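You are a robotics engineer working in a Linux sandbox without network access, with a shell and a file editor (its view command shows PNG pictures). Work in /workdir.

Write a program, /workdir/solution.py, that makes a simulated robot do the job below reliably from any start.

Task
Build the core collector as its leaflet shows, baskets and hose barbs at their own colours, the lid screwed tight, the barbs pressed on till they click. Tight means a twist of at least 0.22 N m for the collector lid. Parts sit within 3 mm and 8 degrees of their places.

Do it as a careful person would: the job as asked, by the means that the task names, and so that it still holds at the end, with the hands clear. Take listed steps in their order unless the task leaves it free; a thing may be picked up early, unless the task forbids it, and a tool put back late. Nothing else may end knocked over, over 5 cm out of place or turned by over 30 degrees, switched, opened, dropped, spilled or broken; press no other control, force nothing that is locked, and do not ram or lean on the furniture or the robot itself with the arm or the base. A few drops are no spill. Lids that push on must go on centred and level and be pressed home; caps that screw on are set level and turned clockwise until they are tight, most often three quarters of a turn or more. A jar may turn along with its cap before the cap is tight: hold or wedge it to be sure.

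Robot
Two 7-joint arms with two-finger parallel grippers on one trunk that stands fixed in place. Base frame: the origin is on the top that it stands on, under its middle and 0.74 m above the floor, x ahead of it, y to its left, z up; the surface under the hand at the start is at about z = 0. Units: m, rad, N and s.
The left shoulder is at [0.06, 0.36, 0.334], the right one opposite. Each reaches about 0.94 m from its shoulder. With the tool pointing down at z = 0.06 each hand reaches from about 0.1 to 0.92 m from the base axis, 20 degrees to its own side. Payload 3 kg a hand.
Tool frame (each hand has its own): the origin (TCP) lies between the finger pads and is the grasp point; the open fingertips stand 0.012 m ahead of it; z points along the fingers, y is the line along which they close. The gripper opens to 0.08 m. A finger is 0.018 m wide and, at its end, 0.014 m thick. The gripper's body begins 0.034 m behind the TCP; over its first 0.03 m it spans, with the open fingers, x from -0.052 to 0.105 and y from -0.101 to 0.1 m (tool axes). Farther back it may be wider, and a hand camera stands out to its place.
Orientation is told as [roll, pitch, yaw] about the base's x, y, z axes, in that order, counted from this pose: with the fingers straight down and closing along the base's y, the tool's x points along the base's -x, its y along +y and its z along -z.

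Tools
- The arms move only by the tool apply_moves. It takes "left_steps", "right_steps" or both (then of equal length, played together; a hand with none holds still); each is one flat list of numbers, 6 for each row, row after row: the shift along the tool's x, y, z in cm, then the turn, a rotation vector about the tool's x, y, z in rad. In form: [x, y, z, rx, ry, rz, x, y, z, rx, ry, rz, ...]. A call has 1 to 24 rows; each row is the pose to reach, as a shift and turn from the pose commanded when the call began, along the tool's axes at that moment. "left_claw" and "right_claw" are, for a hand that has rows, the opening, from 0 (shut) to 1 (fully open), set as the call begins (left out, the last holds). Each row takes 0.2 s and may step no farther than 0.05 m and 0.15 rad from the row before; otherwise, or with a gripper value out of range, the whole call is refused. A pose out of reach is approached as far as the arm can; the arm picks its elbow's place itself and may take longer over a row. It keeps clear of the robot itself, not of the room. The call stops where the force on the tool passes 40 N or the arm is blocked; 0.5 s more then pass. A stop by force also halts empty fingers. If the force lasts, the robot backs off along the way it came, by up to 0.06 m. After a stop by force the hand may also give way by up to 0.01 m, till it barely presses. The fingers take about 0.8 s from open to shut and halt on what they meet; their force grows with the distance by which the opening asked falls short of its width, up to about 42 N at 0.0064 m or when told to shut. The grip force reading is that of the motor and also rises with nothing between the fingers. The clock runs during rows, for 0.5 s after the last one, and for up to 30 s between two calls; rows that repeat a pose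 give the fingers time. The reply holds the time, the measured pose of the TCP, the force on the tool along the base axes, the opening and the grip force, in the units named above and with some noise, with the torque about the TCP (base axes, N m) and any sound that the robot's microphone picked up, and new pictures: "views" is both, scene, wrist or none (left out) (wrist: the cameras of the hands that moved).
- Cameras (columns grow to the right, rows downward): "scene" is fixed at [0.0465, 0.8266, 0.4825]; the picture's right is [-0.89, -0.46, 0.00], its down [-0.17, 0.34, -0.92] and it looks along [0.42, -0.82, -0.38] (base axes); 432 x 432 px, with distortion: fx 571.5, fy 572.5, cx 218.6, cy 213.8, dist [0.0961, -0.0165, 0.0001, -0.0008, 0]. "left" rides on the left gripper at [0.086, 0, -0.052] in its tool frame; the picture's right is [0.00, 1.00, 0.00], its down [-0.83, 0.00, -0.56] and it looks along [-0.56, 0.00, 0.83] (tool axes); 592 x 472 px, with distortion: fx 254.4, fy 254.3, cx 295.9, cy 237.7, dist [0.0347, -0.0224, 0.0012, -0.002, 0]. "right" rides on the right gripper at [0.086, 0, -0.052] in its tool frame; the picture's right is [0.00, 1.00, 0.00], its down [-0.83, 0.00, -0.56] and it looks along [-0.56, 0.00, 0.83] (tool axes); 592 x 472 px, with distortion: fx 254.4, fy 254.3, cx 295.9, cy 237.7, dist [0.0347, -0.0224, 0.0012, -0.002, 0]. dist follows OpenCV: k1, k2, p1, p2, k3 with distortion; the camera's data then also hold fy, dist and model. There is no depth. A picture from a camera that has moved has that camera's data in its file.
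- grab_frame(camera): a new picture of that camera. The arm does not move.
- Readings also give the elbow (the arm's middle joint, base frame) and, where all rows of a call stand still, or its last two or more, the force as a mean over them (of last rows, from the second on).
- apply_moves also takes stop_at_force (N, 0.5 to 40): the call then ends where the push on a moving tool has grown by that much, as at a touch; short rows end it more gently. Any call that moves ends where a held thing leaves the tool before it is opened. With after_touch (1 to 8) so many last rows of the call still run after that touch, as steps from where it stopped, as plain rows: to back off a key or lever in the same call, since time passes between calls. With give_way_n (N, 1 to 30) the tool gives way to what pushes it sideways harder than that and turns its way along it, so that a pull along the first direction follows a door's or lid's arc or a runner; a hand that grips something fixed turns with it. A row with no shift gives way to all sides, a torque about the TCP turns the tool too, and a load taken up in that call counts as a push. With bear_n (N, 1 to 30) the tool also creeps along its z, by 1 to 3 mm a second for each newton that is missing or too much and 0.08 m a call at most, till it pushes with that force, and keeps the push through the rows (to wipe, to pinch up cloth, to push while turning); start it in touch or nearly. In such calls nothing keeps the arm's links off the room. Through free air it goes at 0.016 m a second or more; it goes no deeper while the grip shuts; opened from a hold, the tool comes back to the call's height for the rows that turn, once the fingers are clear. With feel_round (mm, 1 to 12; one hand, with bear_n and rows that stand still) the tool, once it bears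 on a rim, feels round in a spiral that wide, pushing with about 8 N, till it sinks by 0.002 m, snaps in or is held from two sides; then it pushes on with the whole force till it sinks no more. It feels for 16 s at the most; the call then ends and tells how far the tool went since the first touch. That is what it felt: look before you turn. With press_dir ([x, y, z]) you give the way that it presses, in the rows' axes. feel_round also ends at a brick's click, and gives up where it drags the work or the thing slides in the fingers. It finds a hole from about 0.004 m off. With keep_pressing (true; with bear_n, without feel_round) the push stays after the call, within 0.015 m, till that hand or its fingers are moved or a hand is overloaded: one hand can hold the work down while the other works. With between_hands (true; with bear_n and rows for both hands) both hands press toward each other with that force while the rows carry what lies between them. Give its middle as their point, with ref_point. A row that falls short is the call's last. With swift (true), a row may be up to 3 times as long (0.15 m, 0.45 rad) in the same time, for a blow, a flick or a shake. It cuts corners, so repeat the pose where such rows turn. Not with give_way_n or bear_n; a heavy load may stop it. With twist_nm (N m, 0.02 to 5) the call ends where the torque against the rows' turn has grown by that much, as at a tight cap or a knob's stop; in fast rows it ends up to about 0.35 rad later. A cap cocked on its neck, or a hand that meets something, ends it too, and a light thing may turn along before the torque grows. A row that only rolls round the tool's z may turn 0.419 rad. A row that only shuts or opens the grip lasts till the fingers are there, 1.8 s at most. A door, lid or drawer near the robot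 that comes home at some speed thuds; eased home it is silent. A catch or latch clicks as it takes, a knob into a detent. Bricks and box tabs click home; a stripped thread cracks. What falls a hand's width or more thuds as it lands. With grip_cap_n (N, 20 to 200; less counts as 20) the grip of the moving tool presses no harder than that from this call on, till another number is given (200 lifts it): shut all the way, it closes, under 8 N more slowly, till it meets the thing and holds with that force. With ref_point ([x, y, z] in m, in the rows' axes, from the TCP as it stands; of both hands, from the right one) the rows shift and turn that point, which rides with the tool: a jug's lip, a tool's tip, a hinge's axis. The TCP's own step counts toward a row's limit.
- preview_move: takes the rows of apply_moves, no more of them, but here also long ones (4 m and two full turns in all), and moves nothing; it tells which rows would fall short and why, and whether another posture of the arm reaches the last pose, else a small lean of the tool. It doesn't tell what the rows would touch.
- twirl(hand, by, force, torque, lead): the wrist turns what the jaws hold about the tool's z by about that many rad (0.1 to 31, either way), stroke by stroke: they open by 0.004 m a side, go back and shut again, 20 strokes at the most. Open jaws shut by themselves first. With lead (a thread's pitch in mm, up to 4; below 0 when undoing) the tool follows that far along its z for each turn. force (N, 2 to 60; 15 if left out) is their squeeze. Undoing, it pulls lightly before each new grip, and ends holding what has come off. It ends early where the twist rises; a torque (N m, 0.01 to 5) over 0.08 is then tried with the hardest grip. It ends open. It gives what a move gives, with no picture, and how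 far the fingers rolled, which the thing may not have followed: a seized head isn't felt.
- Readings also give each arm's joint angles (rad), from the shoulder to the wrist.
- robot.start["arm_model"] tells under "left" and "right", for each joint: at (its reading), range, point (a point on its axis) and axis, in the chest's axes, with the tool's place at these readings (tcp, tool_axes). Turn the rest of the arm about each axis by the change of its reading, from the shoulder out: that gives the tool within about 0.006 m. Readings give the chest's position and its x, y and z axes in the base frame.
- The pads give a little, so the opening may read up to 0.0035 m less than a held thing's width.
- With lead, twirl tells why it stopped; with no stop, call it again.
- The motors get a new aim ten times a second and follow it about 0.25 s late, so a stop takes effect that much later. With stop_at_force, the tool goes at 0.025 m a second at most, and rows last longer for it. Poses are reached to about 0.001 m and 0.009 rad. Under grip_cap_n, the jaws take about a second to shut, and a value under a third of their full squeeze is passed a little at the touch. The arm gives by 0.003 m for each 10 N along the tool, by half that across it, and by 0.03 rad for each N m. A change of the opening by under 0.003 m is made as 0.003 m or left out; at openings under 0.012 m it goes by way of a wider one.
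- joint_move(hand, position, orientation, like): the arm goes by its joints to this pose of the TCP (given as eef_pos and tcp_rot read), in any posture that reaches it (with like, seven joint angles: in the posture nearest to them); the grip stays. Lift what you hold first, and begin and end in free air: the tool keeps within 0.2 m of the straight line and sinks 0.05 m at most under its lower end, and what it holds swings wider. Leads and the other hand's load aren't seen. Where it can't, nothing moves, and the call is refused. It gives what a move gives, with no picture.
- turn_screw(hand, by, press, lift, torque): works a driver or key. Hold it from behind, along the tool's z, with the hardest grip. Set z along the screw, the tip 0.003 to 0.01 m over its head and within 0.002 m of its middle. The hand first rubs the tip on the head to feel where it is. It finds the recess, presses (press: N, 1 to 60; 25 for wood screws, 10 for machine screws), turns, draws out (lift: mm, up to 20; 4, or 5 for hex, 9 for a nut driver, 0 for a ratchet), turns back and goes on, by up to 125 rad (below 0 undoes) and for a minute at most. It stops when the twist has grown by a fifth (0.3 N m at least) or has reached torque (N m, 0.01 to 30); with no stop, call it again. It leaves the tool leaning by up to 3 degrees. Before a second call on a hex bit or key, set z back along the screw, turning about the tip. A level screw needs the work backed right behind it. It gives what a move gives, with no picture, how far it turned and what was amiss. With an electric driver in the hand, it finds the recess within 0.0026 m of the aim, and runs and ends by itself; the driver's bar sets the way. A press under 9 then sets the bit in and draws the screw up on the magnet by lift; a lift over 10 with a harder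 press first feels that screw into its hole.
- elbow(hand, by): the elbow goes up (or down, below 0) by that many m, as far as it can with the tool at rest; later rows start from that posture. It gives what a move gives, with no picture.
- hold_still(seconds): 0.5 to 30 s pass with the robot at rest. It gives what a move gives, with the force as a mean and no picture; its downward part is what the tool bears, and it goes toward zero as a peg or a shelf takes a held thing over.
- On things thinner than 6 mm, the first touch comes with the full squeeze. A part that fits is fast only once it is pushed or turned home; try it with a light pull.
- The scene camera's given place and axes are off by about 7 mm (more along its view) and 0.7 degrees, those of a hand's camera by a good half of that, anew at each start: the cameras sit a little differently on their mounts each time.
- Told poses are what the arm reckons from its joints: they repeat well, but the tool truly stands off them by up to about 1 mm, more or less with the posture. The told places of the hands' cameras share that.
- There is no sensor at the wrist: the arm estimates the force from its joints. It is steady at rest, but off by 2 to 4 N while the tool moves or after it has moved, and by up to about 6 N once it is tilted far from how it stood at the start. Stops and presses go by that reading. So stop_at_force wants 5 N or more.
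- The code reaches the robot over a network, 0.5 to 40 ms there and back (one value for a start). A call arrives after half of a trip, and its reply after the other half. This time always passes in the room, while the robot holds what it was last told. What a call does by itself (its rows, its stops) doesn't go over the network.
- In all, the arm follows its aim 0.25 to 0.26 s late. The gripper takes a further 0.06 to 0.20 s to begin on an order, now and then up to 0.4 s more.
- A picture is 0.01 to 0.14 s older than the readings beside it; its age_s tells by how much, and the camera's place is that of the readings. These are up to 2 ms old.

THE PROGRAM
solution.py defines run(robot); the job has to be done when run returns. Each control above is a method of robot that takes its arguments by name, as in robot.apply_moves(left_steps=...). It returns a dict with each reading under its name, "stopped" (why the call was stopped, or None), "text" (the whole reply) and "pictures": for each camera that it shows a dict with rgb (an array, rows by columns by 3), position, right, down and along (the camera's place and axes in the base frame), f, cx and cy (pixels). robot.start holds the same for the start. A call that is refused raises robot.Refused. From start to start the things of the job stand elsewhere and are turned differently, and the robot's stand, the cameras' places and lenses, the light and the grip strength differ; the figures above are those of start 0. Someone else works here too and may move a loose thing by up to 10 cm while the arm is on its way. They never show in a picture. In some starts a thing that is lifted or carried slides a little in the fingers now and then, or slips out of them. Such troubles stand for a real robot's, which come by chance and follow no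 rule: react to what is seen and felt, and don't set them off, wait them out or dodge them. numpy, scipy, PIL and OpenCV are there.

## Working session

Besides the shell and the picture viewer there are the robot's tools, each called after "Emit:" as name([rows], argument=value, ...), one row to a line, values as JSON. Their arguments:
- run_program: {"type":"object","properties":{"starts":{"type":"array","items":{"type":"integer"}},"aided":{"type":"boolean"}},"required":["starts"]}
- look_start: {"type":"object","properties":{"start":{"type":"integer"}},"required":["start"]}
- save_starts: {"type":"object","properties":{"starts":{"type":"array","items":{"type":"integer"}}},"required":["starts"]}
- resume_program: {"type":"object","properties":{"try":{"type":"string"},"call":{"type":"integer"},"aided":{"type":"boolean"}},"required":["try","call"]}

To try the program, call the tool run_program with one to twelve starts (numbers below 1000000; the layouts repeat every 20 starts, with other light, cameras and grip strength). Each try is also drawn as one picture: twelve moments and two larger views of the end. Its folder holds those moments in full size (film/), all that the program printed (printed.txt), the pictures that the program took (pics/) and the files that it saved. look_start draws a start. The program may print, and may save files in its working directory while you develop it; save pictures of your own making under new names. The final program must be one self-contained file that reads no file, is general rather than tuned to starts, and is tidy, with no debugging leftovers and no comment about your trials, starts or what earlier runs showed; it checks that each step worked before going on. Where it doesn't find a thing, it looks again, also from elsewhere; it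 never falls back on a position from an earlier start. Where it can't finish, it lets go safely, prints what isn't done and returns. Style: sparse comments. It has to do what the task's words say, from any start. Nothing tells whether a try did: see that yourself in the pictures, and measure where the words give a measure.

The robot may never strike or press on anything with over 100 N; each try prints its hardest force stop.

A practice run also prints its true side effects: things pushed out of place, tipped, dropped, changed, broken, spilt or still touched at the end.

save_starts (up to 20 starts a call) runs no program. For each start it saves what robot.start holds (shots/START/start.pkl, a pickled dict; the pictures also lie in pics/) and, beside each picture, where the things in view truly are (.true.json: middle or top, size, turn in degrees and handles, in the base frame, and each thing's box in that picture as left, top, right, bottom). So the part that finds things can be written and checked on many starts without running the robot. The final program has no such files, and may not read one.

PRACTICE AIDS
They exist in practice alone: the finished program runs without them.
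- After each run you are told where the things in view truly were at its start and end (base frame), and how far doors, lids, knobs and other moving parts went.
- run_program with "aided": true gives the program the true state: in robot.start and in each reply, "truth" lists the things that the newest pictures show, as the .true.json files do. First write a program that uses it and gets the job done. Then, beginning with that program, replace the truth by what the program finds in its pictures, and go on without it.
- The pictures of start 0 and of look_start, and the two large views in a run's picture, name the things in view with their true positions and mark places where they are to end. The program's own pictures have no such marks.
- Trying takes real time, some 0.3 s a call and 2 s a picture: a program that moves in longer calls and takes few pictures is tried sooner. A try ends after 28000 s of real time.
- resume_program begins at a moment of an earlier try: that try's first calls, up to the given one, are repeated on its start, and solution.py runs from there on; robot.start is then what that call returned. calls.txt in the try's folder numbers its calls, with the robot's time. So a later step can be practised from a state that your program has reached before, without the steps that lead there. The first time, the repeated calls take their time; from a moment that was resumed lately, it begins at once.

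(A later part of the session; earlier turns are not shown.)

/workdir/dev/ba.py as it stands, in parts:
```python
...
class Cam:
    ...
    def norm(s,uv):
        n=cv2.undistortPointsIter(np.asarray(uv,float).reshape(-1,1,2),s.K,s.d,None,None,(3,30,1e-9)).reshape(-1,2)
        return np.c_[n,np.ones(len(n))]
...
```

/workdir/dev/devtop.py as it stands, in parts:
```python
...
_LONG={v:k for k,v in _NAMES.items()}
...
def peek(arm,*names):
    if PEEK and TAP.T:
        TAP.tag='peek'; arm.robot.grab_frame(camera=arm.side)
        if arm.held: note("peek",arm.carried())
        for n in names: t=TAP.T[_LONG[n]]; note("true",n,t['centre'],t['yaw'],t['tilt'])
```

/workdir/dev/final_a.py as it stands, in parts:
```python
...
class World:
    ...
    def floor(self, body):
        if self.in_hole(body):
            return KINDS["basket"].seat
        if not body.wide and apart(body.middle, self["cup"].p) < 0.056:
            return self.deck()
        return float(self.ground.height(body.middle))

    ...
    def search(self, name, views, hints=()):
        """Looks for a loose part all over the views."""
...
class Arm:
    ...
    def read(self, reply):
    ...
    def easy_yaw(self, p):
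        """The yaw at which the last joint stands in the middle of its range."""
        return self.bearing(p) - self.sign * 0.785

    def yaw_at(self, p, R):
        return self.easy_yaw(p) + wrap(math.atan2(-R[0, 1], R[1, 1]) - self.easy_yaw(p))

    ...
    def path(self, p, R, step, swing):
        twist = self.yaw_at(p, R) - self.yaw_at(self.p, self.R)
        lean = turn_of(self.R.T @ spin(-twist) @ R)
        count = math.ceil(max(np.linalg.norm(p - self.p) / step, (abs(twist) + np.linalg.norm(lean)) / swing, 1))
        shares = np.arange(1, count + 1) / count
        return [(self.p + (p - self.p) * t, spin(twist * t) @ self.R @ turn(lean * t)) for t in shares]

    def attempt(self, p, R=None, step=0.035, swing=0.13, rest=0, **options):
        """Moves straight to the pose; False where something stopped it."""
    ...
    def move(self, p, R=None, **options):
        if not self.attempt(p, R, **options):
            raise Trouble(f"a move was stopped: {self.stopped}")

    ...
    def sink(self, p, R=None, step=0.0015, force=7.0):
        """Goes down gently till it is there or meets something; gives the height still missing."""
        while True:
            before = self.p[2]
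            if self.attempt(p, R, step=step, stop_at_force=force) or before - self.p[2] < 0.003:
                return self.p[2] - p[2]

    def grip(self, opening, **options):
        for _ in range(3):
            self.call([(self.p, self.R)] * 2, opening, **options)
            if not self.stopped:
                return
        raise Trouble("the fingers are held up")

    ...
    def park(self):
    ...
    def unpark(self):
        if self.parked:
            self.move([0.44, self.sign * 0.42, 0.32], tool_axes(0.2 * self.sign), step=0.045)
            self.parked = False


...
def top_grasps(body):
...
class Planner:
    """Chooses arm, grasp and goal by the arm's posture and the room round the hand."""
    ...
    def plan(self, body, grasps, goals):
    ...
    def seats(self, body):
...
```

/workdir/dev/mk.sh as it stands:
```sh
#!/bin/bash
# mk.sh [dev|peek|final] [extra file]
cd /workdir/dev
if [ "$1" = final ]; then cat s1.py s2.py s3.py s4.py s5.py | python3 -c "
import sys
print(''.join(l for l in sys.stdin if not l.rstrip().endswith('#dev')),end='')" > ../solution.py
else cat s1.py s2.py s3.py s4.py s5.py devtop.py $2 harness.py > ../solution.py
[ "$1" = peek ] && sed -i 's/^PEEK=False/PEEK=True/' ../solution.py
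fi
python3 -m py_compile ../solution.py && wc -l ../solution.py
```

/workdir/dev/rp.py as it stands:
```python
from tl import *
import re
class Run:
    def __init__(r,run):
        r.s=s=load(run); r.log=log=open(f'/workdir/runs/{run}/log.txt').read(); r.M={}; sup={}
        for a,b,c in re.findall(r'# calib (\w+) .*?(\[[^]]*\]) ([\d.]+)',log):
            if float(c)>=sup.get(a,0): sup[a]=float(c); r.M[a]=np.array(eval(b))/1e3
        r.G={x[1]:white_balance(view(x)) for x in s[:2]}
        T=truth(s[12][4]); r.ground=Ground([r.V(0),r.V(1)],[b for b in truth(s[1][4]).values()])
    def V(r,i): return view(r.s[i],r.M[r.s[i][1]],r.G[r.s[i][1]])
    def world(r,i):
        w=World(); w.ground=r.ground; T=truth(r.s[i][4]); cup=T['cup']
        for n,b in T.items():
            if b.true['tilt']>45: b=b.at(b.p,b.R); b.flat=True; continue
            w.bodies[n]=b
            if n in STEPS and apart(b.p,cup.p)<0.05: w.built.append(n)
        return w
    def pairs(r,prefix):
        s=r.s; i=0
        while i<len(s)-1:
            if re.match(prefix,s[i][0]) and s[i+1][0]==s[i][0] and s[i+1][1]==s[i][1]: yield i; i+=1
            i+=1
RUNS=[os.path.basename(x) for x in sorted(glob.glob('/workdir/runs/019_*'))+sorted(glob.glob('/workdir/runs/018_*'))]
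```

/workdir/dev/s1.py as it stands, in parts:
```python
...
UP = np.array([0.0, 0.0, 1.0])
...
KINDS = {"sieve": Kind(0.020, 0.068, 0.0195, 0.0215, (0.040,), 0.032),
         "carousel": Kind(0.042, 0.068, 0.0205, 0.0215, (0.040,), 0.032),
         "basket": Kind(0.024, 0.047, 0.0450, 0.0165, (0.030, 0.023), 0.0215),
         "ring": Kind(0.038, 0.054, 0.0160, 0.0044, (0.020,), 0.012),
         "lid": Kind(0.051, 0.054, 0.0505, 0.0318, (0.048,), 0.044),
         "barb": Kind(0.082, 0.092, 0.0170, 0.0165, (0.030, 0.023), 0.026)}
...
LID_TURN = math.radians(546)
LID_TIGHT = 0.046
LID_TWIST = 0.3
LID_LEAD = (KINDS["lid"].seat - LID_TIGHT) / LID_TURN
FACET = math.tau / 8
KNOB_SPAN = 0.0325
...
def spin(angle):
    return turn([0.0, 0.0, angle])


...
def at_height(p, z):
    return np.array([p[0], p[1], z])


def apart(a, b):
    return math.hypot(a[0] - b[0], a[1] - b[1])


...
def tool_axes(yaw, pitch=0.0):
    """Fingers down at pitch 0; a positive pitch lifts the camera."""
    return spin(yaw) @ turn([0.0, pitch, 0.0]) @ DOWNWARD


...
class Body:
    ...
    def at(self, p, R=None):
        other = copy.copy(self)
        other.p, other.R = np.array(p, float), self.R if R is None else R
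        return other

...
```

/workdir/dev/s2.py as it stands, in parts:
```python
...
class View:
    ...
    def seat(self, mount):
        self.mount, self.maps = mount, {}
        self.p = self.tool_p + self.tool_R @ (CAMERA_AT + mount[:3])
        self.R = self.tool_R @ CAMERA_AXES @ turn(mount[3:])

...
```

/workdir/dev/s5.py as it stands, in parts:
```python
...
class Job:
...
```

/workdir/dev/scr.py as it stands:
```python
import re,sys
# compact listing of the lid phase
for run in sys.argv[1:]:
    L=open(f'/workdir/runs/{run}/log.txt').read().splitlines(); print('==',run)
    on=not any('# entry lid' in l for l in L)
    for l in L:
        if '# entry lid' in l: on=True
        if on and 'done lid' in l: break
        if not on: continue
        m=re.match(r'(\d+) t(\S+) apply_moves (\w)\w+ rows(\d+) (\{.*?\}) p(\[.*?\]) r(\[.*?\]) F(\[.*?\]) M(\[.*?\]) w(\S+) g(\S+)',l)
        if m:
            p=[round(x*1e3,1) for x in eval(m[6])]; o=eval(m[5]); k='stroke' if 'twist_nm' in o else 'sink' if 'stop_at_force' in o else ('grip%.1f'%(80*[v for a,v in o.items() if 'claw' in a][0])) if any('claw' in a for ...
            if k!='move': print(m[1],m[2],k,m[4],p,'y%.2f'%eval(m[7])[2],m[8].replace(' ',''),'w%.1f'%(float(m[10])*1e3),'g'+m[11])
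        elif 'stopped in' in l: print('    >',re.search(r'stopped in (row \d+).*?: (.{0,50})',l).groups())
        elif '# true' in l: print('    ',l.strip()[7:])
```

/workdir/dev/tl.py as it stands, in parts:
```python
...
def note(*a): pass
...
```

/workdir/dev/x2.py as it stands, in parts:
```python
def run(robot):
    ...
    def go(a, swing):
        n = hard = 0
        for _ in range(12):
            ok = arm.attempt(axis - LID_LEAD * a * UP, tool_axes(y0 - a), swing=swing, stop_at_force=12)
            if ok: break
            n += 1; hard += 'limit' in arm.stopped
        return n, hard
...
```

```bash
cd /workdir; grep -E "^[0-9]+ t" runs/037_start6105/log.txt | sed -E 's/apply_moves left //; s/ q\[.*//; s/stop_at_force/saf/' | cut -c1-190 | sed -n '1,34p;100,128p'
```

```text
3 t491.0 rows2 {'grip_cap_n': 20, 'left_claw': 0.0} p[0.27, 0.0506, 0.1067] r[0.001, 0.004, -1.075] F[0.3, -1.0, -0.8] M[-0.05, -0.25, -0.01] w0.0311 g21.3
4 t492.7 rows5 {'saf': 7} p[0.2697, 0.0508, 0.1009] r[0.0, 0.004, -1.075] F[1.1, -1.9, -8.7] M[-0.18, 0.11, -0.09] w0.0313 g21.9
5 t493.4 rows1 {'saf': 7} p[0.2697, 0.0508, 0.1008] r[0.0, 0.003, -1.077] F[-4.9, 1.6, 9.8] M[0.09, -0.66, -0.14] w0.0313 g21.7
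6 t494.1 rows17 {'saf': 12} p[0.2696, 0.0512, 0.1007] r[0.0, 0.0, -1.077] F[1.5, 1.6, -1.3] M[0.01, -0.04, 0.06] w0.0313 g22.4
7 t494.8 rows17 {'saf': 12} p[0.2697, 0.0518, 0.1003] r[-0.004, 0.001, -1.077] F[-2.3, 2.2, 2.7] M[0.31, -0.66, -0.01] w0.0313 g21.7
8 t495.5 rows17 {'saf': 12} p[0.2693, 0.0526, 0.1001] r[-0.005, 0.002, -1.075] F[1.9, -1.8, -13.7] M[-0.2, -0.43, -0.03] w0.0313 g22.0
9 t496.2 rows17 {'saf': 12} p[0.2694, 0.0536, 0.1001] r[-0.003, 0.002, -1.077] F[-6.1, 9.5, 18.1] M[-0.35, 0.06, -0.12] w0.0313 g21.5
10 t496.9 rows17 {'saf': 12} p[0.2693, 0.0538, 0.1001] r[-0.005, 0.002, -1.079] F[2.4, -3.8, -11.6] M[-0.1, -0.38, -0.04] w0.0311 g21.2
11 t498.4 rows17 {'saf': 12} p[0.2692, 0.0545, 0.0997] r[-0.002, 0.002, -1.441] F[3.3, -0.4, -2.5] M[-0.24, 0.09, 0.03] w0.0313 g21.7
12 t499.1 rows15 {'saf': 12} p[0.2692, 0.0548, 0.0997] r[-0.004, 0.0, -1.441] F[-0.1, 3.0, 4.6] M[-0.29, 0.0, -0.04] w0.0313 g21.8
13 t499.8 rows15 {'saf': 12} p[0.269, 0.0553, 0.0998] r[-0.002, 0.0, -1.441] F[3.2, -0.3, -4.6] M[0.0, 0.22, -0.01] w0.0313 g21.4
14 t500.5 rows15 {'saf': 12} p[0.269, 0.0556, 0.0997] r[-0.004, 0.002, -1.441] F[2.5, -0.3, -7.2] M[-0.12, 0.04, 0.01] w0.0313 g21.6
15 t501.1 rows15 {'saf': 12} p[0.2691, 0.0558, 0.0996] r[-0.004, 0.002, -1.444] F[-3.5, 3.5, 7.7] M[-0.12, -0.79, -0.17] w0.0313 g21.9
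16 t501.8 rows15 {'saf': 12} p[0.2691, 0.0562, 0.0996] r[-0.003, 0.002, -1.442] F[1.6, 0.2, -7.0] M[-0.07, -0.65, -0.12] w0.0313 g22.0
17 t502.5 rows15 {'saf': 12} p[0.2689, 0.0568, 0.0993] r[-0.004, 0.002, -1.444] F[-5.4, 5.5, 9.0] M[-0.33, -0.9, -0.18] w0.0313 g22.8
18 t504.1 rows2 {'left_claw': 0.55} p[0.2688, 0.0567, 0.0995] r[-0.002, 0.002, -1.444] F[-0.6, -1.0, 1.6] M[0.01, -0.26, -0.17] w0.0443 g0.0
19 t507.6 rows15 {} p[0.2698, 0.0511, 0.0995] r[0.0, -0.004, 3.011] F[-1.4, 2.4, 1.7] M[-0.07, -0.45, -0.18] w0.0446 g1.3
20 t510.0 rows2 {'grip_cap_n': 20, 'left_claw': 0.0} p[0.2712, 0.056, 0.0997] r[-0.016, -0.011, 3.009] F[-0.1, 24.4, 13.5] M[0.2, -0.37, -0.24] w0.0313 g20.1
21 t511.2 rows13 {'saf': 12} p[0.269, 0.0514, 0.0992] r[0.0, -0.005, -3.099] F[1.3, -4.3, -1.1] M[-0.26, -0.09, 0.05] w0.0313 g20.2
22 t512.3 rows11 {'saf': 12} p[0.269, 0.0517, 0.0992] r[0.0, -0.005, -2.981] F[2.7, -2.0, 0.0] M[0.1, -0.11, -0.1] w0.0313 g20.4
23 t513.0 rows11 {'saf': 12} p[0.269, 0.0517, 0.0992] r[0.0, -0.003, -2.974] F[3.8, -2.4, -0.6] M[0.11, -0.12, -0.06] w0.0313 g21.3
24 t513.8 rows10 {'saf': 12} p[0.269, 0.0517, 0.0992] r[0.0, -0.003, -2.974] F[3.5, -2.5, -2.4] M[-0.05, 0.0, -0.09] w0.0313 g20.9
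25 t514.5 rows10 {'saf': 12} p[0.269, 0.0517, 0.0992] r[0.002, -0.002, -2.972] F[2.7, -2.7, -3.4] M[0.11, 0.03, 0.02] w0.0313 g20.7
26 t515.2 rows10 {'saf': 12} p[0.269, 0.0517, 0.0992] r[0.002, -0.002, -2.971] F[1.8, -4.9, -6.4] M[0.03, -0.47, 0.04] w0.0313 g20.5
27 t515.9 rows10 {'saf': 12} p[0.269, 0.0517, 0.0992] r[0.002, -0.002, -2.971] F[2.6, -4.4, -4.0] M[-0.04, -0.01, 0.21] w0.0313 g20.4
28 t516.5 rows10 {'saf': 12} p[0.269, 0.0518, 0.0992] r[0.0, 0.0, -2.964] F[3.0, -3.2, -5.2] M[-0.05, -0.26, 0.06] w0.0313 g20.1
29 t517.2 rows10 {'saf': 12} p[0.269, 0.0518, 0.0992] r[0.0, 0.0, -2.964] F[2.3, -3.0, -4.3] M[-0.07, -0.38, -0.15] w0.0313 g21.2
30 t517.9 rows10 {'saf': 12} p[0.269, 0.0518, 0.0992] r[0.0, 0.0, -2.964] F[1.4, -4.0, -6.1] M[0.08, -0.45, -0.21] w0.0313 g20.5
31 t518.6 rows10 {'saf': 12} p[0.269, 0.0518, 0.0992] r[0.0, 0.0, -2.964] F[3.1, -4.1, -5.0] M[0.05, -0.34, -0.09] w0.0313 g20.5
32 t519.3 rows10 {'saf': 12} p[0.269, 0.0518, 0.0992] r[0.0, 0.0, -2.964] F[1.1, -2.8, -4.6] M[0.06, -0.56, -0.03] w0.0313 g20.7
33 t520.0 rows3 {'saf': 12} p[0.269, 0.0518, 0.0992] r[0.0, 0.0, -2.964] F[1.9, -2.2, -4.4] M[-0.02, -0.57, 0.1] w0.0313 g20.1
34 t520.6 rows3 {'saf': 12} p[0.269, 0.0518, 0.0992] r[0.0, 0.0, -2.964] F[0.8, -2.1, -2.4] M[0.04, -0.51, 0.08] w0.0313 g19.9
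35 t521.3 rows3 {'saf': 12} p[0.269, 0.0518, 0.0992] r[0.0, 0.002, -2.964] F[-0.3, -1.6, 1.0] M[-0.04, -0.55, 0.06] w0.0313 g20.9
36 t522.0 rows3 {'saf': 12} p[0.269, 0.0518, 0.0992] r[0.0, 0.0, -2.964] F[0.9, -0.7, 0.7] M[-0.1, -0.43, 0.16] w0.0313 g20.7
103 t574.7 rows12 {'saf': 12} p[0.2706, 0.0538, 0.0988] r[0.0, 0.0, -3.084] F[1.5, -2.3, 2.1] M[0.1, -0.26, -0.1] w0.0333 g18.9
104 t575.6 rows11 {'saf': 12} p[0.271, 0.0541, 0.0987] r[0.002, 0.0, -3.051] F[-1.0, 2.7, 5.8] M[-0.08, -0.5, -0.22] w0.0326 g19.7
105 t576.6 rows11 {'saf': 12} p[0.2715, 0.0546, 0.0987] r[0.002, 0.004, -2.99] F[3.3, -3.1, 0.6] M[0.07, -0.33, 0.1] w0.032 g18.7
106 t577.8 rows11 {'saf': 12} p[0.2709, 0.0548, 0.0984] r[-0.002, -0.002, -2.824] F[0.3, -6.8, -0.9] M[-0.01, -0.31, 0.12] w0.0317 g20.3
107 t578.6 rows9 {'saf': 12} p[0.2711, 0.0551, 0.0984] r[-0.004, -0.002, -2.821] F[1.8, -4.5, 1.1] M[0.16, -0.15, 0.01] w0.0317 g19.6
108 t579.4 rows9 {'saf': 12} p[0.2711, 0.0551, 0.0984] r[-0.004, -0.003, -2.821] F[1.4, -4.2, -2.1] M[0.17, 0.01, 0.11] w0.0317 g19.6
109 t580.1 rows4 {'saf': 12} p[0.2712, 0.0551, 0.0983] r[-0.004, -0.003, -2.821] F[1.5, -4.1, -2.6] M[0.16, -0.05, 0.0] w0.0317 g20.2
110 t580.7 rows4 {'saf': 12} p[0.2712, 0.0551, 0.0983] r[-0.005, -0.002, -2.821] F[-0.2, -1.3, 0.1] M[0.15, -0.36, -0.22] w0.0317 g19.7
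111 t581.4 rows4 {'saf': 12} p[0.2712, 0.0551, 0.0983] r[-0.005, 0.0, -2.822] F[-3.5, 3.2, 8.3] M[-0.1, -0.41, -0.19] w0.0317 g19.9
112 t582.1 rows4 {'saf': 12} p[0.2712, 0.0552, 0.0983] r[-0.003, 0.002, -2.822] F[-6.7, 1.8, 15.1] M[0.04, -0.55, -0.09] w0.0315 g19.8
113 t582.9 rows4 {'saf': 12} p[0.2712, 0.0552, 0.0983] r[-0.003, 0.002, -2.822] F[-5.1, 2.2, 13.3] M[-0.09, -0.43, -0.13] w0.0315 g19.1
114 t583.6 rows4 {'saf': 12} p[0.2712, 0.0553, 0.0983] r[-0.003, 0.002, -2.822] F[-5.3, 2.9, 12.8] M[-0.21, -0.43, -0.19] w0.0315 g18.8
115 t584.3 rows4 {'saf': 12} p[0.2712, 0.0553, 0.0983] r[-0.003, 0.002, -2.822] F[-5.5, 3.1, 14.2] M[-0.22, -0.36, -0.09] w0.0315 g19.9
116 t585.0 rows4 {'saf': 12} p[0.2713, 0.0555, 0.0982] r[-0.002, 0.005, -2.822] F[1.7, -5.3, 0.7] M[0.25, -0.15, 0.01] w0.0315 g18.6
117 t586.0 rows4 {'saf': 12} p[0.2714, 0.0552, 0.0981] r[-0.002, 0.003, -2.864] F[-3.0, 3.2, 8.5] M[-0.18, -0.28, -0.05] w0.0313 g19.0
118 t586.7 rows4 {'saf': 12} p[0.2713, 0.0553, 0.0981] r[0.0, 0.003, -2.863] F[1.9, -2.7, -2.7] M[-0.07, -0.06, 0.14] w0.0313 g19.2
119 t587.4 rows4 {'saf': 12} p[0.2714, 0.0553, 0.0981] r[0.0, 0.002, -2.863] F[1.4, -3.2, -3.8] M[-0.1, -0.17, 0.17] w0.0313 g19.0
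120 t588.0 rows4 {'saf': 12} p[0.2714, 0.0554, 0.0981] r[0.0, 0.002, -2.863] F[2.7, -2.2, -3.6] M[-0.11, -0.02, 0.16] w0.0313 g18.9
121 t588.7 rows10 {'saf': 12} p[0.2714, 0.0554, 0.0981] r[0.0, 0.002, -2.863] F[0.5, -2.3, -3.3] M[-0.11, -0.19, 0.12] w0.0313 g18.9
122 t589.4 rows10 {'saf': 12} p[0.2714, 0.0554, 0.0981] r[0.0, 0.002, -2.863] F[2.0, -3.0, -2.5] M[0.01, -0.13, 0.1] w0.0313 g19.0
123 t590.0 rows10 {'saf': 12} p[0.2714, 0.0554, 0.0981] r[0.0, 0.002, -2.863] F[2.6, -2.2, -1.6] M[0.02, -0.05, 0.09] w0.0313 g18.4
124 t590.7 rows10 {'saf': 12} p[0.2715, 0.0554, 0.0981] r[0.0, 0.002, -2.863] F[3.2, -4.1, -3.5] M[0.12, -0.03, 0.12] w0.0313 g18.4
125 t591.4 rows10 {'saf': 12} p[0.2715, 0.0554, 0.098] r[0.0, 0.002, -2.863] F[2.6, -4.5, -3.5] M[0.14, -0.24, 0.13] w0.0313 g18.7
126 t592.0 rows10 {'saf': 12} p[0.2715, 0.0555, 0.098] r[0.0, 0.002, -2.863] F[2.4, -4.2, -4.2] M[0.06, -0.62, -0.03] w0.0313 g18.6
127 t592.7 rows10 {'saf': 12} p[0.2715, 0.0555, 0.098] r[0.0, 0.005, -2.864] F[-1.6, 1.8, 6.1] M[-0.2, -0.6, -0.25] w0.0313 g18.8
128 t593.4 rows10 {'saf': 12} p[0.2715, 0.0556, 0.098] r[0.0, 0.009, -2.864] F[0.8, -4.0, 1.7] M[0.26, -0.39, -0.06] w0.0313 g18.7
129 t594.5 rows10 {'saf': 12} p[0.2713, 0.056, 0.098] r[-0.001, 0.005, -2.777] F[0.4, -2.1, 1.0] M[0.2, -0.25, -0.08] w0.0317 g19.9
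130 t595.4 rows9 {'saf': 12} p[0.2713, 0.056, 0.0979] r[-0.004, 0.004, -2.766] F[-2.2, 2.6, 2.7] M[-0.27, -0.49, -0.12] w0.0317 g20.1
131 t596.1 rows9 {'saf': 12} p[0.271, 0.056, 0.0981] r[-0.004, 0.005, -2.766] F[3.5, -3.4, 0.3] M[0.21, 0.04, -0.14] w0.0317 g19.9
```

```bash
cd /workdir; python3 dev/scr.py 030_start136 030_start132 | cut -c1-110 | head -90; ls runs/032_start1000; cat runs/032_start1000/printed.txt
```

```text
== 030_start136
350 474.3 sink 5 [269.9, 0.0, 100.5] y2.07 [-1.0,-0.1,0.7] w31.1 g33.6
    > ('row 5', 'the force on the tool changed by as much as was as')
351 475.0 sink 1 [269.9, 0.0, 100.5] y2.07 [-1.7,0.1,-2.9] w31.1 g34.3
353 476.2 grip44.0 2 [270.6, 0.6, 100.7] y2.08 [-0.1,0.6,0.2] w44.1 g0.0
356 478.7 grip32.5 2 [270.0, -0.0, 100.5] y2.06 [-0.3,1.3,-0.3] w32.4 g0.1
357 483.4 stroke 15 [270.6, -0.4, 99.6] y0.23 [-1.1,2.3,0.1] w32.5 g34.1
     lid [0.27,0.0,0.077] -1.0 0
     cup [0.27,0.0,0.038] -90.0 0
359 484.6 grip44.0 2 [270.6, -0.4, 99.6] y0.23 [-0.8,2.3,0.1] w44.5 g0.0
362 489.5 grip32.5 2 [269.9, -0.4, 98.8] y-2.91 [0.5,-2.3,2.3] w33.1 g1.5
363 495.2 stroke 24 [270.0, -0.2, 97.1] y0.35 [0.2,-3.3,0.8] w32.8 g33.3
364 495.9 stroke 1 [270.0, -0.2, 97.1] y0.23 [0.2,0.2,1.0] w32.8 g33.3
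     lid [0.27,0.0,0.075] -179.0 0
     cup [0.27,0.0,0.038] -90.0 0
366 497.1 grip44.0 2 [269.9, -0.1, 98.0] y0.23 [-0.6,1.2,1.2] w43.7 g0.1
369 502.0 grip32.5 2 [270.1, -0.3, 98.2] y-2.91 [0.8,-0.2,-1.6] w33.0 g21.8
370 507.3 stroke 24 [270.2, -0.3, 96.8] y0.35 [0.2,0.7,-0.8] w32.8 g33.3
371 508.0 stroke 1 [270.2, -0.3, 96.7] y0.23 [-0.3,-0.8,3.5] w32.8 g33.3
     lid [0.27,0.0,0.074] 1.0 0
     cup [0.27,0.0,0.038] -90.0 0
373 509.2 grip44.0 2 [270.3, -0.1, 95.6] y0.23 [-0.3,0.6,0.3] w43.7 g0.1
376 514.3 grip32.5 2 [269.9, -0.4, 96.2] y-2.92 [-1.0,0.6,-0.4] w32.8 g32.8
377 516.4 stroke 8 [269.9, -0.3, 95.7] y2.36 [0.6,1.3,-2.1] w32.8 g33.0
     lid [0.27,0.0,0.073] -57.0 0
     cup [0.27,0.0,0.038] -90.0 0
379 517.6 grip44.0 2 [270.1, -0.3, 95.7] y2.36 [0.4,0.0,-2.1] w43.7 g0.1
382 520.3 grip0.0 2 [269.9, -0.1, 96.4] y2.36 [1.4,-0.2,-1.5] w32.8 g26.1
383 525.7 stroke 24 [270.0, -0.2, 96.2] y1.80 [-1.8,1.5,-0.6] w32.8 g26.8
    > ('row 21', 'the torque grew by the amount asked; the commanded')
     lid [0.27,0.0,0.073] -90.0 0
     cup [0.27,0.0,0.038] -90.0 0
385 526.9 grip44.0 2 [270.0, -0.2, 96.1] y1.81 [-1.1,1.7,-0.6] w43.7 g0.2
388 529.6 grip0.0 2 [270.1, -0.3, 95.9] y1.80 [-1.4,0.5,-0.3] w32.8 g26.4
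389 530.5 stroke 24 [270.1, -0.4, 95.9] y1.79 [-1.4,1.2,-0.9] w32.8 g26.3
    > ('row 3', 'the torque grew by the amount asked; the commanded')
     lid [0.27,0.0,0.073] -91.0 0
     cup [0.27,0.0,0.038] -90.0 0
391 531.8 grip44.0 2 [270.1, -0.4, 95.9] y1.79 [-1.3,1.1,-0.8] w43.7 g0.1
== 030_start132
346 468.6 sink 5 [270.0, 0.5, 100.6] y-1.86 [1.2,0.9,-8.5] w31.2 g29.9
    > ('row 5', 'the force on the tool changed by as much as was as')
347 469.2 sink 1 [270.0, 0.5, 100.6] y-1.86 [0.5,-1.9,-7.8] w31.2 g30.2
    > ('row 1', 'the force on the tool changed by as much as was as')
349 470.7 grip44.0 2 [270.0, 0.6, 100.6] y-1.86 [0.5,0.3,-0.6] w44.2 g0.0
352 473.4 grip32.5 2 [270.2, -0.1, 101.3] y-1.86 [0.5,0.4,0.0] w32.2 g0.5
353 476.6 stroke 13 [269.6, 0.9, 100.8] y2.85 [-1.2,4.4,0.4] w32.5 g28.8
     lid [0.27,0.001,0.077] 15.0 0
     cup [0.27,0.001,0.038] -90.0 0
355 478.1 grip44.0 2 [269.6, 1.0, 100.8] y2.85 [0.7,1.0,0.4] w43.5 g0.1
358 483.4 grip32.5 2 [270.3, 0.6, 99.6] y-0.30 [-0.8,4.6,0.9] w32.6 g29.0
359 484.5 stroke 24 [270.3, 0.6, 99.6] y-0.40 [-0.9,0.6,0.0] w32.5 g30.0
    > ('row 1', 'the held thing left the tool; the commanded pose i')
     lid [0.27,0.001,0.077] 9.0 0
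     cup [0.27,0.001,0.038] -90.0 0
361 485.6 grip44.0 2 [270.2, 0.6, 99.5] y-0.40 [-0.6,-0.4,-0.9] w43.5 g0.1
364 488.3 grip0.0 2 [269.5, 0.7, 99.6] y-0.40 [-3.1,0.4,-1.0] w32.5 g30.1
365 493.6 stroke 24 [269.8, 0.8, 99.2] y-1.09 [-2.4,4.6,0.7] w32.5 g30.0
     lid [0.27,0.001,0.076] -31.0 0
     cup [0.27,0.001,0.038] -90.0 0
367 494.8 grip44.0 2 [270.3, -0.1, 99.0] y-1.09 [-0.8,1.7,-0.6] w43.5 g0.1
370 497.8 grip0.0 2 [269.8, 1.1, 99.1] y-1.09 [0.3,1.5,0.5] w32.5 g29.9
371 506.3 stroke 24 [270.1, 0.9, 98.6] y-1.80 [-1.1,6.5,5.8] w32.3 g28.9
     lid [0.27,0.0,0.076] -73.0 0
     cup [0.27,0.0,0.038] -90.0 0
373 507.4 grip44.0 2 [269.4, 0.2, 98.6] y-1.80 [0.8,0.2,-0.9] w44.3 g0.0
376 510.2 grip0.0 2 [270.0, 0.6, 98.4] y-1.80 [0.3,1.5,1.1] w32.3 g29.7
377 517.1 stroke 24 [270.0, 0.6, 98.1] y-2.50 [1.6,0.8,-0.7] w32.2 g29.9
     lid [0.27,0.0,0.076] -114.0 0
     cup [0.27,0.0,0.038] -90.0 0
379 518.2 grip44.0 2 [270.0, 0.6, 98.0] y-2.50 [0.7,0.9,-0.8] w44.2 g0.1
382 521.1 grip0.0 2 [269.9, 0.5, 98.7] y-2.50 [0.8,0.9,-0.7] w32.2 g29.7
383 526.4 stroke 24 [269.9, 0.5, 98.4] y3.09 [-1.2,2.4,2.6] w32.2 g29.6
     lid [0.27,0.0,0.075] -154.0 0
     cup [0.27,0.0,0.038] -90.0 0
385 527.6 grip44.0 2 [269.9, 0.5, 98.3] y3.09 [-0.2,1.5,0.3] w44.2 g0.1
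388 532.0 grip0.0 2 [270.1, 0.2, 97.7] y-0.84 [1.7,2.1,-0.4] w32.2 g29.7
389 537.3 stroke 24 [270.0, 0.4, 97.4] y-1.54 [-1.1,4.1,1.8] w32.0 g29.8
     lid [0.27,0.001,0.075] 165.0 0
     cup [0.27,0.001,0.038] -90.0 0
391 538.4 grip44.0 2 [270.0, 0.4, 97.4] y-1.53 [-0.8,1.4,-1.1] w44.0 g0.2
394 541.4 grip0.0 2 [270.0, 0.5, 98.4] y-1.53 [0.0,1.2,0.3] w31.8 g30.3
395 546.7 stroke 24 [270.0, 0.5, 98.1] y-2.23 [1.2,0.6,-0.3] w31.8 g29.7
     lid [0.27,0.001,0.075] 124.0 0
     cup [0.27,0.001,0.038] -90.0 0
397 547.8 grip44.0 2 [270.0, 0.6, 98.0] y-2.23 [0.9,1.3,-0.2] w43.8 g0.2
400 550.5 grip0.0 2 [270.0, 0.6, 97.7] y-2.23 [0.7,1.2,0.1] w31.8 g30.4
401 556.2 stroke 24 [270.0, 0.6, 97.4] y-2.93 [0.5,0.8,-1.2] w31.8 g30.0
     lid [0.27,0.001,0.074] 84.0 0
     cup [0.27,0.001,0.038] -90.0 0
calls.txt
film
film.png
pics
printed.txt
solution.py
The collector is built.
```

```bash
cd /workdir; cat > dev/t44.py <<'E'
import re,glob,numpy as np,math
rows=[]
for f in sorted(glob.glob('/workdir/runs/0[12]*/log.txt')+glob.glob('/workdir/runs/03[0-3]*/log.txt')):
    L=open(f).read().splitlines(); on=False; F=[];Q=[];P=[];cups=[];stops=0;side=None; sinks=[]
    for l in L:
        if '# entry lid' in l: on=True
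        if on and 'done lid' in l: break
        if not on: continue
        m=re.match(r'(\d+) t(\S+) apply_moves (\w)\w+ rows(\d+) (\{.*?\}) p(\[.*?\]) r(\[.*?\]) F(\[.*?\]) M(\[.*?\]) w(\S+) g(\S+) q(\[.*?\])',l)
        if m and float(m[11])>15 and float(m[10])<0.034:
            F.append(eval(m[8])); Q.append(eval(m[12])); P.append(eval(m[6])); side=m[3]
        if 'passed its limit' in l: stops+=1
        m=re.search(r'# true cup (\[.*?\])',l)
        if m: cups.append(eval(m[1]))
    if len(F)>3:
        F=np.array(F); q=np.median(Q,0); p=np.median(P,0); sh=np.array([0.06,0.36 if side=='l' else -0.36])
        rows.append((np.linalg.norm(p[:2]-sh),f.split('/')[-2],side,np.round(p[:2],2).tolist(),q[3],q[5],np.sqrt((F[:,2]**2).mean()),abs(F[:,2]).max(),F[:,2].min(),1e3*np.linalg.norm(np.ptp(np.array(cups),axis=0)[:2]) if cups else -1,stops))
for r in sorted(rows): print('%.2f %-14s %s %s q4 %.1f q6 %.1f rmsFz %.1f max %.1f min %.1f cup %.0f stops %d'%r)
E
python3 dev/t44.py
```

```text
0.33 024_start8     r [0.27, -0.1] q4 2.9 q6 0.3 rmsFz 4.8 max 10.7 min -10.7 cup 2 stops 0
0.37 025_start10    r [0.27, -0.05] q4 2.8 q6 0.3 rmsFz 4.1 max 8.8 min -8.8 cup 1 stops 0
0.37 025_start5     l [0.27, 0.05] q4 2.8 q6 0.3 rmsFz 3.1 max 7.8 min -7.8 cup 2 stops 0
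0.37 019_start5     l [0.27, 0.05] q4 2.8 q6 0.3 rmsFz 8.0 max 26.1 min -18.5 cup 1 stops 2
0.37 028_start130   r [0.27, -0.05] q4 2.8 q6 0.3 rmsFz 5.5 max 17.5 min -17.5 cup 0 stops 0
0.37 033_start6105  l [0.27, 0.05] q4 2.8 q6 0.3 rmsFz 5.1 max 16.9 min -16.9 cup 1 stops 0
0.39 028_start127   l [0.22, 0.0] q4 2.7 q6 0.3 rmsFz 0.8 max 2.1 min -0.8 cup 0 stops 0
0.39 030_start247   l [0.22, 0.0] q4 2.7 q6 0.3 rmsFz 2.0 max 3.5 min -3.5 cup 0 stops 0
0.39 018_start7     r [0.22, 0.0] q4 2.7 q6 0.3 rmsFz 1.8 max 4.4 min -1.4 cup 1 stops 0
0.41 024_start1     r [0.27, -0.0] q4 2.6 q6 0.9 rmsFz 1.4 max 3.4 min -0.3 cup 3 stops 0
0.42 019_start4     r [0.27, -0.0] q4 2.7 q6 0.3 rmsFz 2.1 max 5.4 min -5.4 cup 8 stops 0
0.42 019_start12    l [0.27, 0.0] q4 2.7 q6 0.4 rmsFz 2.3 max 7.0 min -7.0 cup 14 stops 0
0.42 028_start124   l [0.27, 0.0] q4 2.7 q6 0.4 rmsFz 1.3 max 3.3 min -3.3 cup 0 stops 0
0.42 024_start12    l [0.27, 0.0] q4 2.6 q6 0.5 rmsFz 4.7 max 12.2 min -12.2 cup 1 stops 0
0.42 019_start15    r [0.27, -0.0] q4 2.7 q6 0.4 rmsFz 3.9 max 9.0 min -1.5 cup 0 stops 0
0.42 028_start120   r [0.27, -0.0] q4 2.7 q6 0.4 rmsFz 0.8 max 2.0 min -2.0 cup 0 stops 0
0.42 030_start135   r [0.27, -0.0] q4 2.7 q6 0.3 rmsFz 1.4 max 2.9 min -0.1 cup 0 stops 0
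0.42 028_start123   r [0.27, -0.0] q4 2.7 q6 0.4 rmsFz 1.6 max 4.0 min -4.0 cup 0 stops 0
0.42 030_start244   r [0.27, -0.0] q4 2.7 q6 0.4 rmsFz 2.2 max 6.7 min -6.7 cup 1 stops 0
0.42 030_start132   l [0.27, 0.0] q4 2.6 q6 0.4 rmsFz 2.5 max 8.5 min -8.5 cup 1 stops 0
0.42 016_start3     r [0.27, 0.0] q4 2.7 q6 0.3 rmsFz 2.1 max 4.0 min -4.0 cup 1 stops 0
0.42 025_start3     r [0.27, 0.0] q4 2.7 q6 0.4 rmsFz 1.2 max 2.5 min -2.5 cup 1 stops 0
0.42 019_start14    r [0.27, -0.0] q4 2.7 q6 0.3 rmsFz 1.3 max 2.9 min -2.9 cup 0 stops 0
0.42 030_start136   r [0.27, -0.0] q4 2.7 q6 0.4 rmsFz 1.6 max 3.5 min -2.9 cup 0 stops 0
0.42 025_start19    r [0.27, 0.0] q4 2.6 q6 0.6 rmsFz 2.1 max 4.7 min -1.1 cup 0 stops 0
0.42 018_start4     r [0.27, -0.0] q4 2.7 q6 0.3 rmsFz 1.3 max 3.2 min -3.2 cup 0 stops 0
0.42 019_start16    r [0.27, -0.0] q4 2.7 q6 0.4 rmsFz 1.9 max 3.3 min -3.0 cup 0 stops 0
0.42 019_start1     r [0.27, 0.0] q4 2.7 q6 0.4 rmsFz 1.9 max 5.4 min -2.5 cup 1 stops 0
0.42 028_start122   l [0.27, -0.0] q4 2.6 q6 0.4 rmsFz 3.2 max 12.0 min -1.4 cup 0 stops 0
0.42 018_start0     r [0.27, 0.0] q4 2.7 q6 0.3 rmsFz 1.5 max 3.6 min -3.6 cup 0 stops 0
0.42 015_start3     r [0.27, 0.0] q4 2.7 q6 0.3 rmsFz 1.7 max 4.5 min -4.5 cup 0 stops 0
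0.42 028_start121   r [0.27, 0.0] q4 2.7 q6 0.4 rmsFz 1.4 max 2.8 min -2.8 cup 0 stops 0
0.42 019_start19    r [0.27, 0.0] q4 2.7 q6 0.4 rmsFz 2.5 max 4.4 min -1.8 cup 1 stops 0
0.42 019_start2     l [0.27, -0.0] q4 2.6 q6 0.4 rmsFz 3.5 max 11.1 min -1.4 cup 1 stops 0
0.42 030_start139   r [0.27, 0.0] q4 2.7 q6 0.4 rmsFz 4.0 max 8.4 min -8.4 cup 0 stops 0
0.42 030_start134   r [0.27, 0.0] q4 2.7 q6 0.4 rmsFz 1.5 max 3.5 min -3.0 cup 0 stops 0
0.46 028_start131   r [0.27, 0.05] q4 2.5 q6 0.4 rmsFz 1.8 max 4.0 min -4.0 cup 0 stops 0
0.46 030_start251   r [0.27, 0.05] q4 2.5 q6 0.4 rmsFz 1.3 max 2.4 min -2.4 cup 0 stops 0
0.46 025_start6     r [0.27, 0.05] q4 2.5 q6 0.5 rmsFz 1.3 max 3.4 min -3.4 cup 0 stops 0
0.46 028_start125   r [0.27, 0.05] q4 2.5 q6 0.4 rmsFz 2.0 max 3.4 min -3.0 cup 0 stops 0
0.46 028_start126   r [0.27, 0.05] q4 2.5 q6 0.5 rmsFz 2.6 max 5.4 min -5.4 cup 0 stops 0
0.46 019_start9     r [0.27, 0.05] q4 2.5 q6 0.4 rmsFz 0.7 max 1.3 min -1.2 cup 3 stops 0
0.46 028_start129   r [0.27, 0.05] q4 2.5 q6 0.4 rmsFz 1.9 max 3.9 min -3.9 cup 0 stops 0
0.46 025_start11    r [0.27, 0.05] q4 2.5 q6 0.5 rmsFz 1.4 max 2.8 min -2.8 cup 0 stops 0
0.51 019_start17    r [0.27, 0.1] q4 2.4 q6 0.5 rmsFz 3.5 max 9.8 min -3.3 cup 13 stops 1
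0.51 030_start137   r [0.27, 0.1] q4 2.4 q6 0.5 rmsFz 1.1 max 2.2 min -2.2 cup 0 stops 0
0.51 019_start13    l [0.27, -0.1] q4 2.4 q6 0.5 rmsFz 2.2 max 6.0 min -6.0 cup 1 stops 0
0.51 025_start18    r [0.27, 0.1] q4 2.3 q6 0.6 rmsFz 0.9 max 1.9 min -1.9 cup 0 stops 0
0.51 028_start128   l [0.27, -0.1] q4 2.4 q6 0.6 rmsFz 1.0 max 2.1 min -2.1 cup 0 stops 0
0.51 030_start133   l [0.27, -0.1] q4 2.4 q6 0.5 rmsFz 2.1 max 4.9 min -4.9 cup 1 stops 0
0.51 033_start9168  l [0.27, -0.1] q4 2.4 q6 0.5 rmsFz 1.4 max 3.5 min -1.0 cup 0 stops 0
0.51 030_start138   r [0.27, 0.1] q4 2.4 q6 0.5 rmsFz 1.3 max 2.8 min -2.8 cup 0 stops 0
0.51 030_start248   l [0.27, -0.1] q4 2.3 q6 0.6 rmsFz 2.1 max 4.9 min -1.9 cup 0 stops 0
```

```bash
cd /workdir/dev; cat > t45.py <<'E'
from rp import *
class R0:
    def __init__(s): s.start={"chest position":[0,0,0.334]}
def mkarm(side):
    a=Arm.__new__(Arm); a.side=side; a.sign=1 if side=='left' else -1
    a.shoulder=np.array([0.06,0.36*a.sign,0.334]); a.other_shoulder=a.shoulder*[1,-1,1]; a.parked=False; return a
for k in range(120,140):
    run=os.path.basename(glob.glob(f'/workdir/runs/0[23]*_start{k}')[0]); 
    try: r=Run(run)
    except Exception as e:
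        run=[os.path.basename(x) for x in glob.glob(f'/workdir/runs/0[23]*_start{k}') if os.path.exists(x+'/shots.pkl')][0]; r=Run(run)
    i=[j for j,s in enumerate(r.s) if s[0]=='near lid'][0]
    w=r.world(i); lid=w['lid']; out=[]
    for side in('left','right'):
        a=mkarm(side); P=Planner(w,[a]); pl=P.plan(lid,top_grasps(lid),P.seats(lid))
        t=w.seat('lid'); t=t.at(at_height(t.p,LID_TIGHT),spin(0)); w.bodies['lid']=t
        p2=P.plan(t,top_grasps(t),[(t.at(t.p,spin(-0.3)@t.R),0.0)]); w.bodies['lid']=lid
        out.append(f"{side} reach {apart(w['cup'].p,a.shoulder):.2f} cost {pl.cost:.1f} tight {p2.cost:.1f}")
    print(run,'cup',w['cup'].p[:2],'lid',lid.p[:2],*out,sep=' | ')
E
python3 t45.py
cat > x3.py <<'E'

def screw2(self, loosely, cap, span, recentre, fast=0.13):
    arm = self.arm
    axis, low, turned, stops, FZ = arm.p, arm.easy_yaw(arm.p) - 1.6, 0.0, 0, []
    while stops < 2:
        if turned > LID_TURN + 4:
            return 'not tight'
        yaw, firm = arm.yaw_at(arm.p, arm.R), turned > loosely - 0.1
        if yaw < low + 0.8:
            yaw += FACET * math.floor((low + 3.3 - yaw) / FACET)
        p = at_height(arm.p if recentre and turned else axis, max(axis[2] - LID_LEAD * turned, LID_TIGHT + KINDS["lid"].hold))
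        arm.grip(KINDS["lid"].release)
        for _ in range(2):
            arm.move(p, tool_axes(yaw), swing=0.25)
        arm.grip(0.0 if firm or not span else span, grip_cap_n=cap); FZ.append(arm.force[2])
        stroke = 0.7 if firm else min(yaw - low, loosely - turned)
        free = arm.attempt(arm.p - LID_LEAD * stroke * UP, spin(-stroke) @ arm.R, swing=0.03 if firm else fast, twist_nm=LID_TWIST)
        FZ.append(arm.force[2])
        stroke = yaw - arm.yaw_at(arm.p, arm.R)
        turned += stroke
        stops = 0 if free or not firm else 1 if stroke > 0.2 else stops + 1
        if not free and stroke < 0.2:
            loosely = 0.0
        note("stroke", round(math.degrees(turned)), free, stops, arm.force, arm.width)
    arm.grip(KINDS["lid"].release)
    return f'turned {math.degrees(turned):.0f} n {len(FZ)//2} rms {np.sqrt(np.mean(np.square(FZ))):.1f} max {np.abs(FZ).max():.0f}'

def run(robot):
    job = Job(robot); arm = job.arm = job.arms[0]
    def T(n): return robot.T[_LONG[n]]
    def st(t):
        peek(job.arm); print(t, '| lid', T('lid')['centre'], T('lid')['yaw'], 'cup', T('cup')['yaw'], [l for l in robot.last['text'].splitlines() if l.startswith('stops')])
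    def goto(arm):
        for a in job.arms:
            if a is not arm and a.p[0] < 0.4 and abs(a.p[1]) < 0.3: a.grip(0.044); a.move(a.p + 0.04 * UP); a.parked = False; a.park()
        job.arm = arm
        if arm.p[2] > 0.2: arm.parked = True; arm.unpark()
        robot.grab_frame(camera="scene")
        c = np.array(T('lid')['centre']); ly = math.radians(T('lid')['yaw'] + 90) + FACET / 2
        yaw = ly + FACET * round((arm.easy_yaw(c) + 1.2 - ly) / FACET)
        arm.move(at_height(c, max(arm.p[2], 0.14)) if apart(arm.p, c) < 0.02 else at_height(c, 0.15), tool_axes(yaw), opening=0.046)
        arm.move(c + 0.0235 * UP, tool_axes(yaw), step=0.005); arm.move(c + 0.0235 * UP, tool_axes(yaw))
    def undo():
        arm = job.arms[1]; goto(arm); axis = arm.p; y = arm.yaw_at(arm.p, arm.R) - 3 * FACET
        for k in range(4):
            arm.grip(0.044); 
            for _ in range(2): arm.move(axis + LID_LEAD * 2.356 * k * UP, tool_axes(y), swing=0.25)
            arm.grip(0.0, grip_cap_n=24)
            s = 2.356 if k < 3 else 1.57
            arm.attempt(arm.p + LID_LEAD * s * UP, spin(s) @ arm.R, swing=0.1)
        arm.grip(0.044); arm.move(arm.p + 0.04 * UP)
    arm.grip(0.0, grip_cap_n=20)
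    arm.sink(at_height(arm.p, 0.1005), step=0.0015, force=7); arm.grip(0.044); arm.move(arm.p + 0.04 * UP)
    for k, (side, cap, span, rec) in enumerate(VARIANTS):
        if k: undo()
        goto(job.arms[side]); st('  before')
        try: res = screw2(job, (LID_TURN if k == 0 else 8.6) - 0.4, cap, span, rec)
        except Trouble as t: res = str(t)
        job.arm.grip(0.044); job.arm.move(job.arm.p + 0.04 * UP); st(f'{job.arm.side} cap {cap} span {span} rec {rec}: {res}')
VARIANTS = [(1, 20, 0, False), (1, 28, KNOB_SPAN, False), (1, 20, 0, True), (0, 20, 0, True), (0, 20, KNOB_SPAN, True), (1, 20, KNOB_SPAN, False)]
E
./mk.sh peek x3.py
```

```text
028_start120 | cup | [0.27 0.  ] | lid | [ 0.43 -0.24] | left reach 0.42 cost 8.3 tight 0.9 | right reach 0.42 cost 3.4 tight 1.2
028_start121 | cup | [0.27 0.  ] | lid | [ 0.42 -0.2 ] | left reach 0.42 cost 4.8 tight 0.9 | right reach 0.42 cost 3.5 tight 1.2
028_start122 | cup | [0.27 0.  ] | lid | [ 0.43 -0.17] | left reach 0.42 cost 1.0 tight 0.9 | right reach 0.42 cost 2.1 tight 1.2
028_start123 | cup | [0.27 0.  ] | lid | [ 0.42 -0.2 ] | left reach 0.42 cost 4.8 tight 0.9 | right reach 0.42 cost 3.5 tight 1.2
028_start124 | cup | [0.27 0.  ] | lid | [ 0.42 -0.2 ] | left reach 0.42 cost 4.8 tight 0.9 | right reach 0.42 cost 3.5 tight 1.2
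028_start125 | cup | [0.27 0.05] | lid | [ 0.42 -0.17] | left reach 0.37 cost 0.6 tight 0.9 | right reach 0.46 cost 0.7 tight 1.3
028_start126 | cup | [0.27 0.05] | lid | [ 0.42 -0.15] | left reach 0.37 cost 9.0 tight 0.9 | right reach 0.46 cost 4.3 tight 1.3
1675 ../solution.pyTraceback (most recent call last):
  File "/workdir/dev/t45.py", line 12, in <module>
    i=[j for j,s in enumerate(r.s) if s[0]=='near lid'][0]
      ~~~~~~~~~~~~~~~~~~~~~~~~~~~~~~~~~~~~~~~~~~~~~~~~~^^^
IndexError: list index out of range
```

Emit:
resume_program(try="032_start6105", call=347, aided=true)

```text
start 6105: the program ran to its end; ended at 1252 s after 419 calls; force stops 1, the hardest at 50 N; side effects: none; picture: runs/038_start6105/film.png
truly, at the start (base frame, m): sieve disc middle [0.238, 0.277, 0.019], turned 31.0 degrees; basket carousel middle [0.392, 0.252, 0.02], turned -87.0 degrees; red core basket middle [0.39, 0.03, 0.031], turned -90.0 degrees; orange core basket middle [0.328, 0.161, 0.031], turned -102.0 degrees; yellow core basket middle [0.341, -0.069, 0.031], turned -178.0 degrees; green core basket middle [0.39, 0.11, 0.031], turned -90.0 degrees; blue core basket middle [0.303, -0.042, 0.031], turned -86.0 degrees; purple core basket middle [0.39, 0.07, 0.031], turned -90.0 degrees; seal ring middle [0.265, -0.155, 0.012], turned -90.0 degrees; collector lid middle [0.418, -0.175, 0.035], turned 100.0 degrees; vacuum hose barb middle [0.435, 0.109, 0.017], turned 163.0 degrees; probe hose barb middle [0.442, -0.007, 0.017], turned -34.0 degrees; core collector leaflet middle [0.62, 0.05, 0.133], turned -90.0 degrees; yellow sorting bin middle [0.6, 0.445, 0.028], turned -90.0 degrees; grey sorting bin middle [0.6, -0.345, 0.028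], turned -90.0 degrees; core collector board middle [0.345, 0.05, 0.009], turned -90.0 degrees
truly, at the end (base frame, m): sieve disc middle [0.269, 0.054, 0.031], turned 37.0 degrees; basket carousel middle [0.269, 0.054, 0.054], turned -92.0 degrees; red core basket middle [0.268, 0.018, 0.047], turned -92.0 degrees; orange core basket middle [0.3, 0.035, 0.047], turned -103.0 degrees; yellow core basket middle [0.301, 0.071, 0.047], turned -150.0 degrees; green core basket middle [0.271, 0.089, 0.047], turned -91.0 degrees; blue core basket middle [0.239, 0.073, 0.047], turned -87.0 degrees; purple core basket middle [0.238, 0.037, 0.047], turned -136.0 degrees; seal ring middle [0.27, 0.054, 0.042], turned -74.0 degrees; collector lid middle [0.269, 0.054, 0.073], turned -90.0 degrees; vacuum hose barb middle [0.435, 0.107, 0.016], turned -107.0 degrees; probe hose barb middle [0.441, -0.009, 0.016], turned -123.0 degrees; collector cup middle [0.269, 0.054, 0.038], turned -91.0 degrees; core collector board middle [0.345, 0.05, 0.009], turned -90.0 degrees; core collector leaflet middle [0.62, 0.05, 0.133], turned -90.0 degrees
  before | lid [0.27, 0.052, 0.078] 96.0 cup -91.0 []
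right cap 20 span 0 rec False: turned 548 n 6 rms 1.9 max 4 | lid [0.27, 0.052, 0.073] -91.0 cup -91.0 []
  before | lid [0.27, 0.052, 0.077] 44.0 cup -91.0 []
right cap 28 span 0.0325 rec False: turned 505 n 6 rms 1.1 max 2 | lid [0.27, 0.052, 0.073] -91.0 cup -91.0 []
  before | lid [0.27, 0.052, 0.077] 44.0 cup -91.0 []
right cap 20 span 0 rec True: turned 495 n 5 rms 1.8 max 4 | lid [0.27, 0.052, 0.073] -91.0 cup -91.0 []
  before | lid [0.27, 0.052, 0.077] 44.0 cup -91.0 []
left cap 20 span 0 rec True: turned 494 n 8 rms 5.4 max 13 | lid [0.27, 0.052, 0.073] -90.0 cup -91.0 []
  before | lid [0.27, 0.052, 0.077] 45.0 cup -91.0 []
left cap 20 span 0.0325 rec True: turned 587 n 8 rms 5.2 max 19 | lid [0.269, 0.053, 0.073] -91.0 cup -91.0 ['stops so far: 1, the hardest at 50 N']
  before | lid [0.269, 0.054, 0.077] 44.0 cup -91.0 ['stops so far: 1, the hardest at 50 N']
right cap 20 span 0.0325 rec False: turned 518 n 6 rms 1.6 max 4 | lid [0.269, 0.054, 0.073] -90.0 cup -91.0 ['stops so far: 1, the hardest at 50 N']
```

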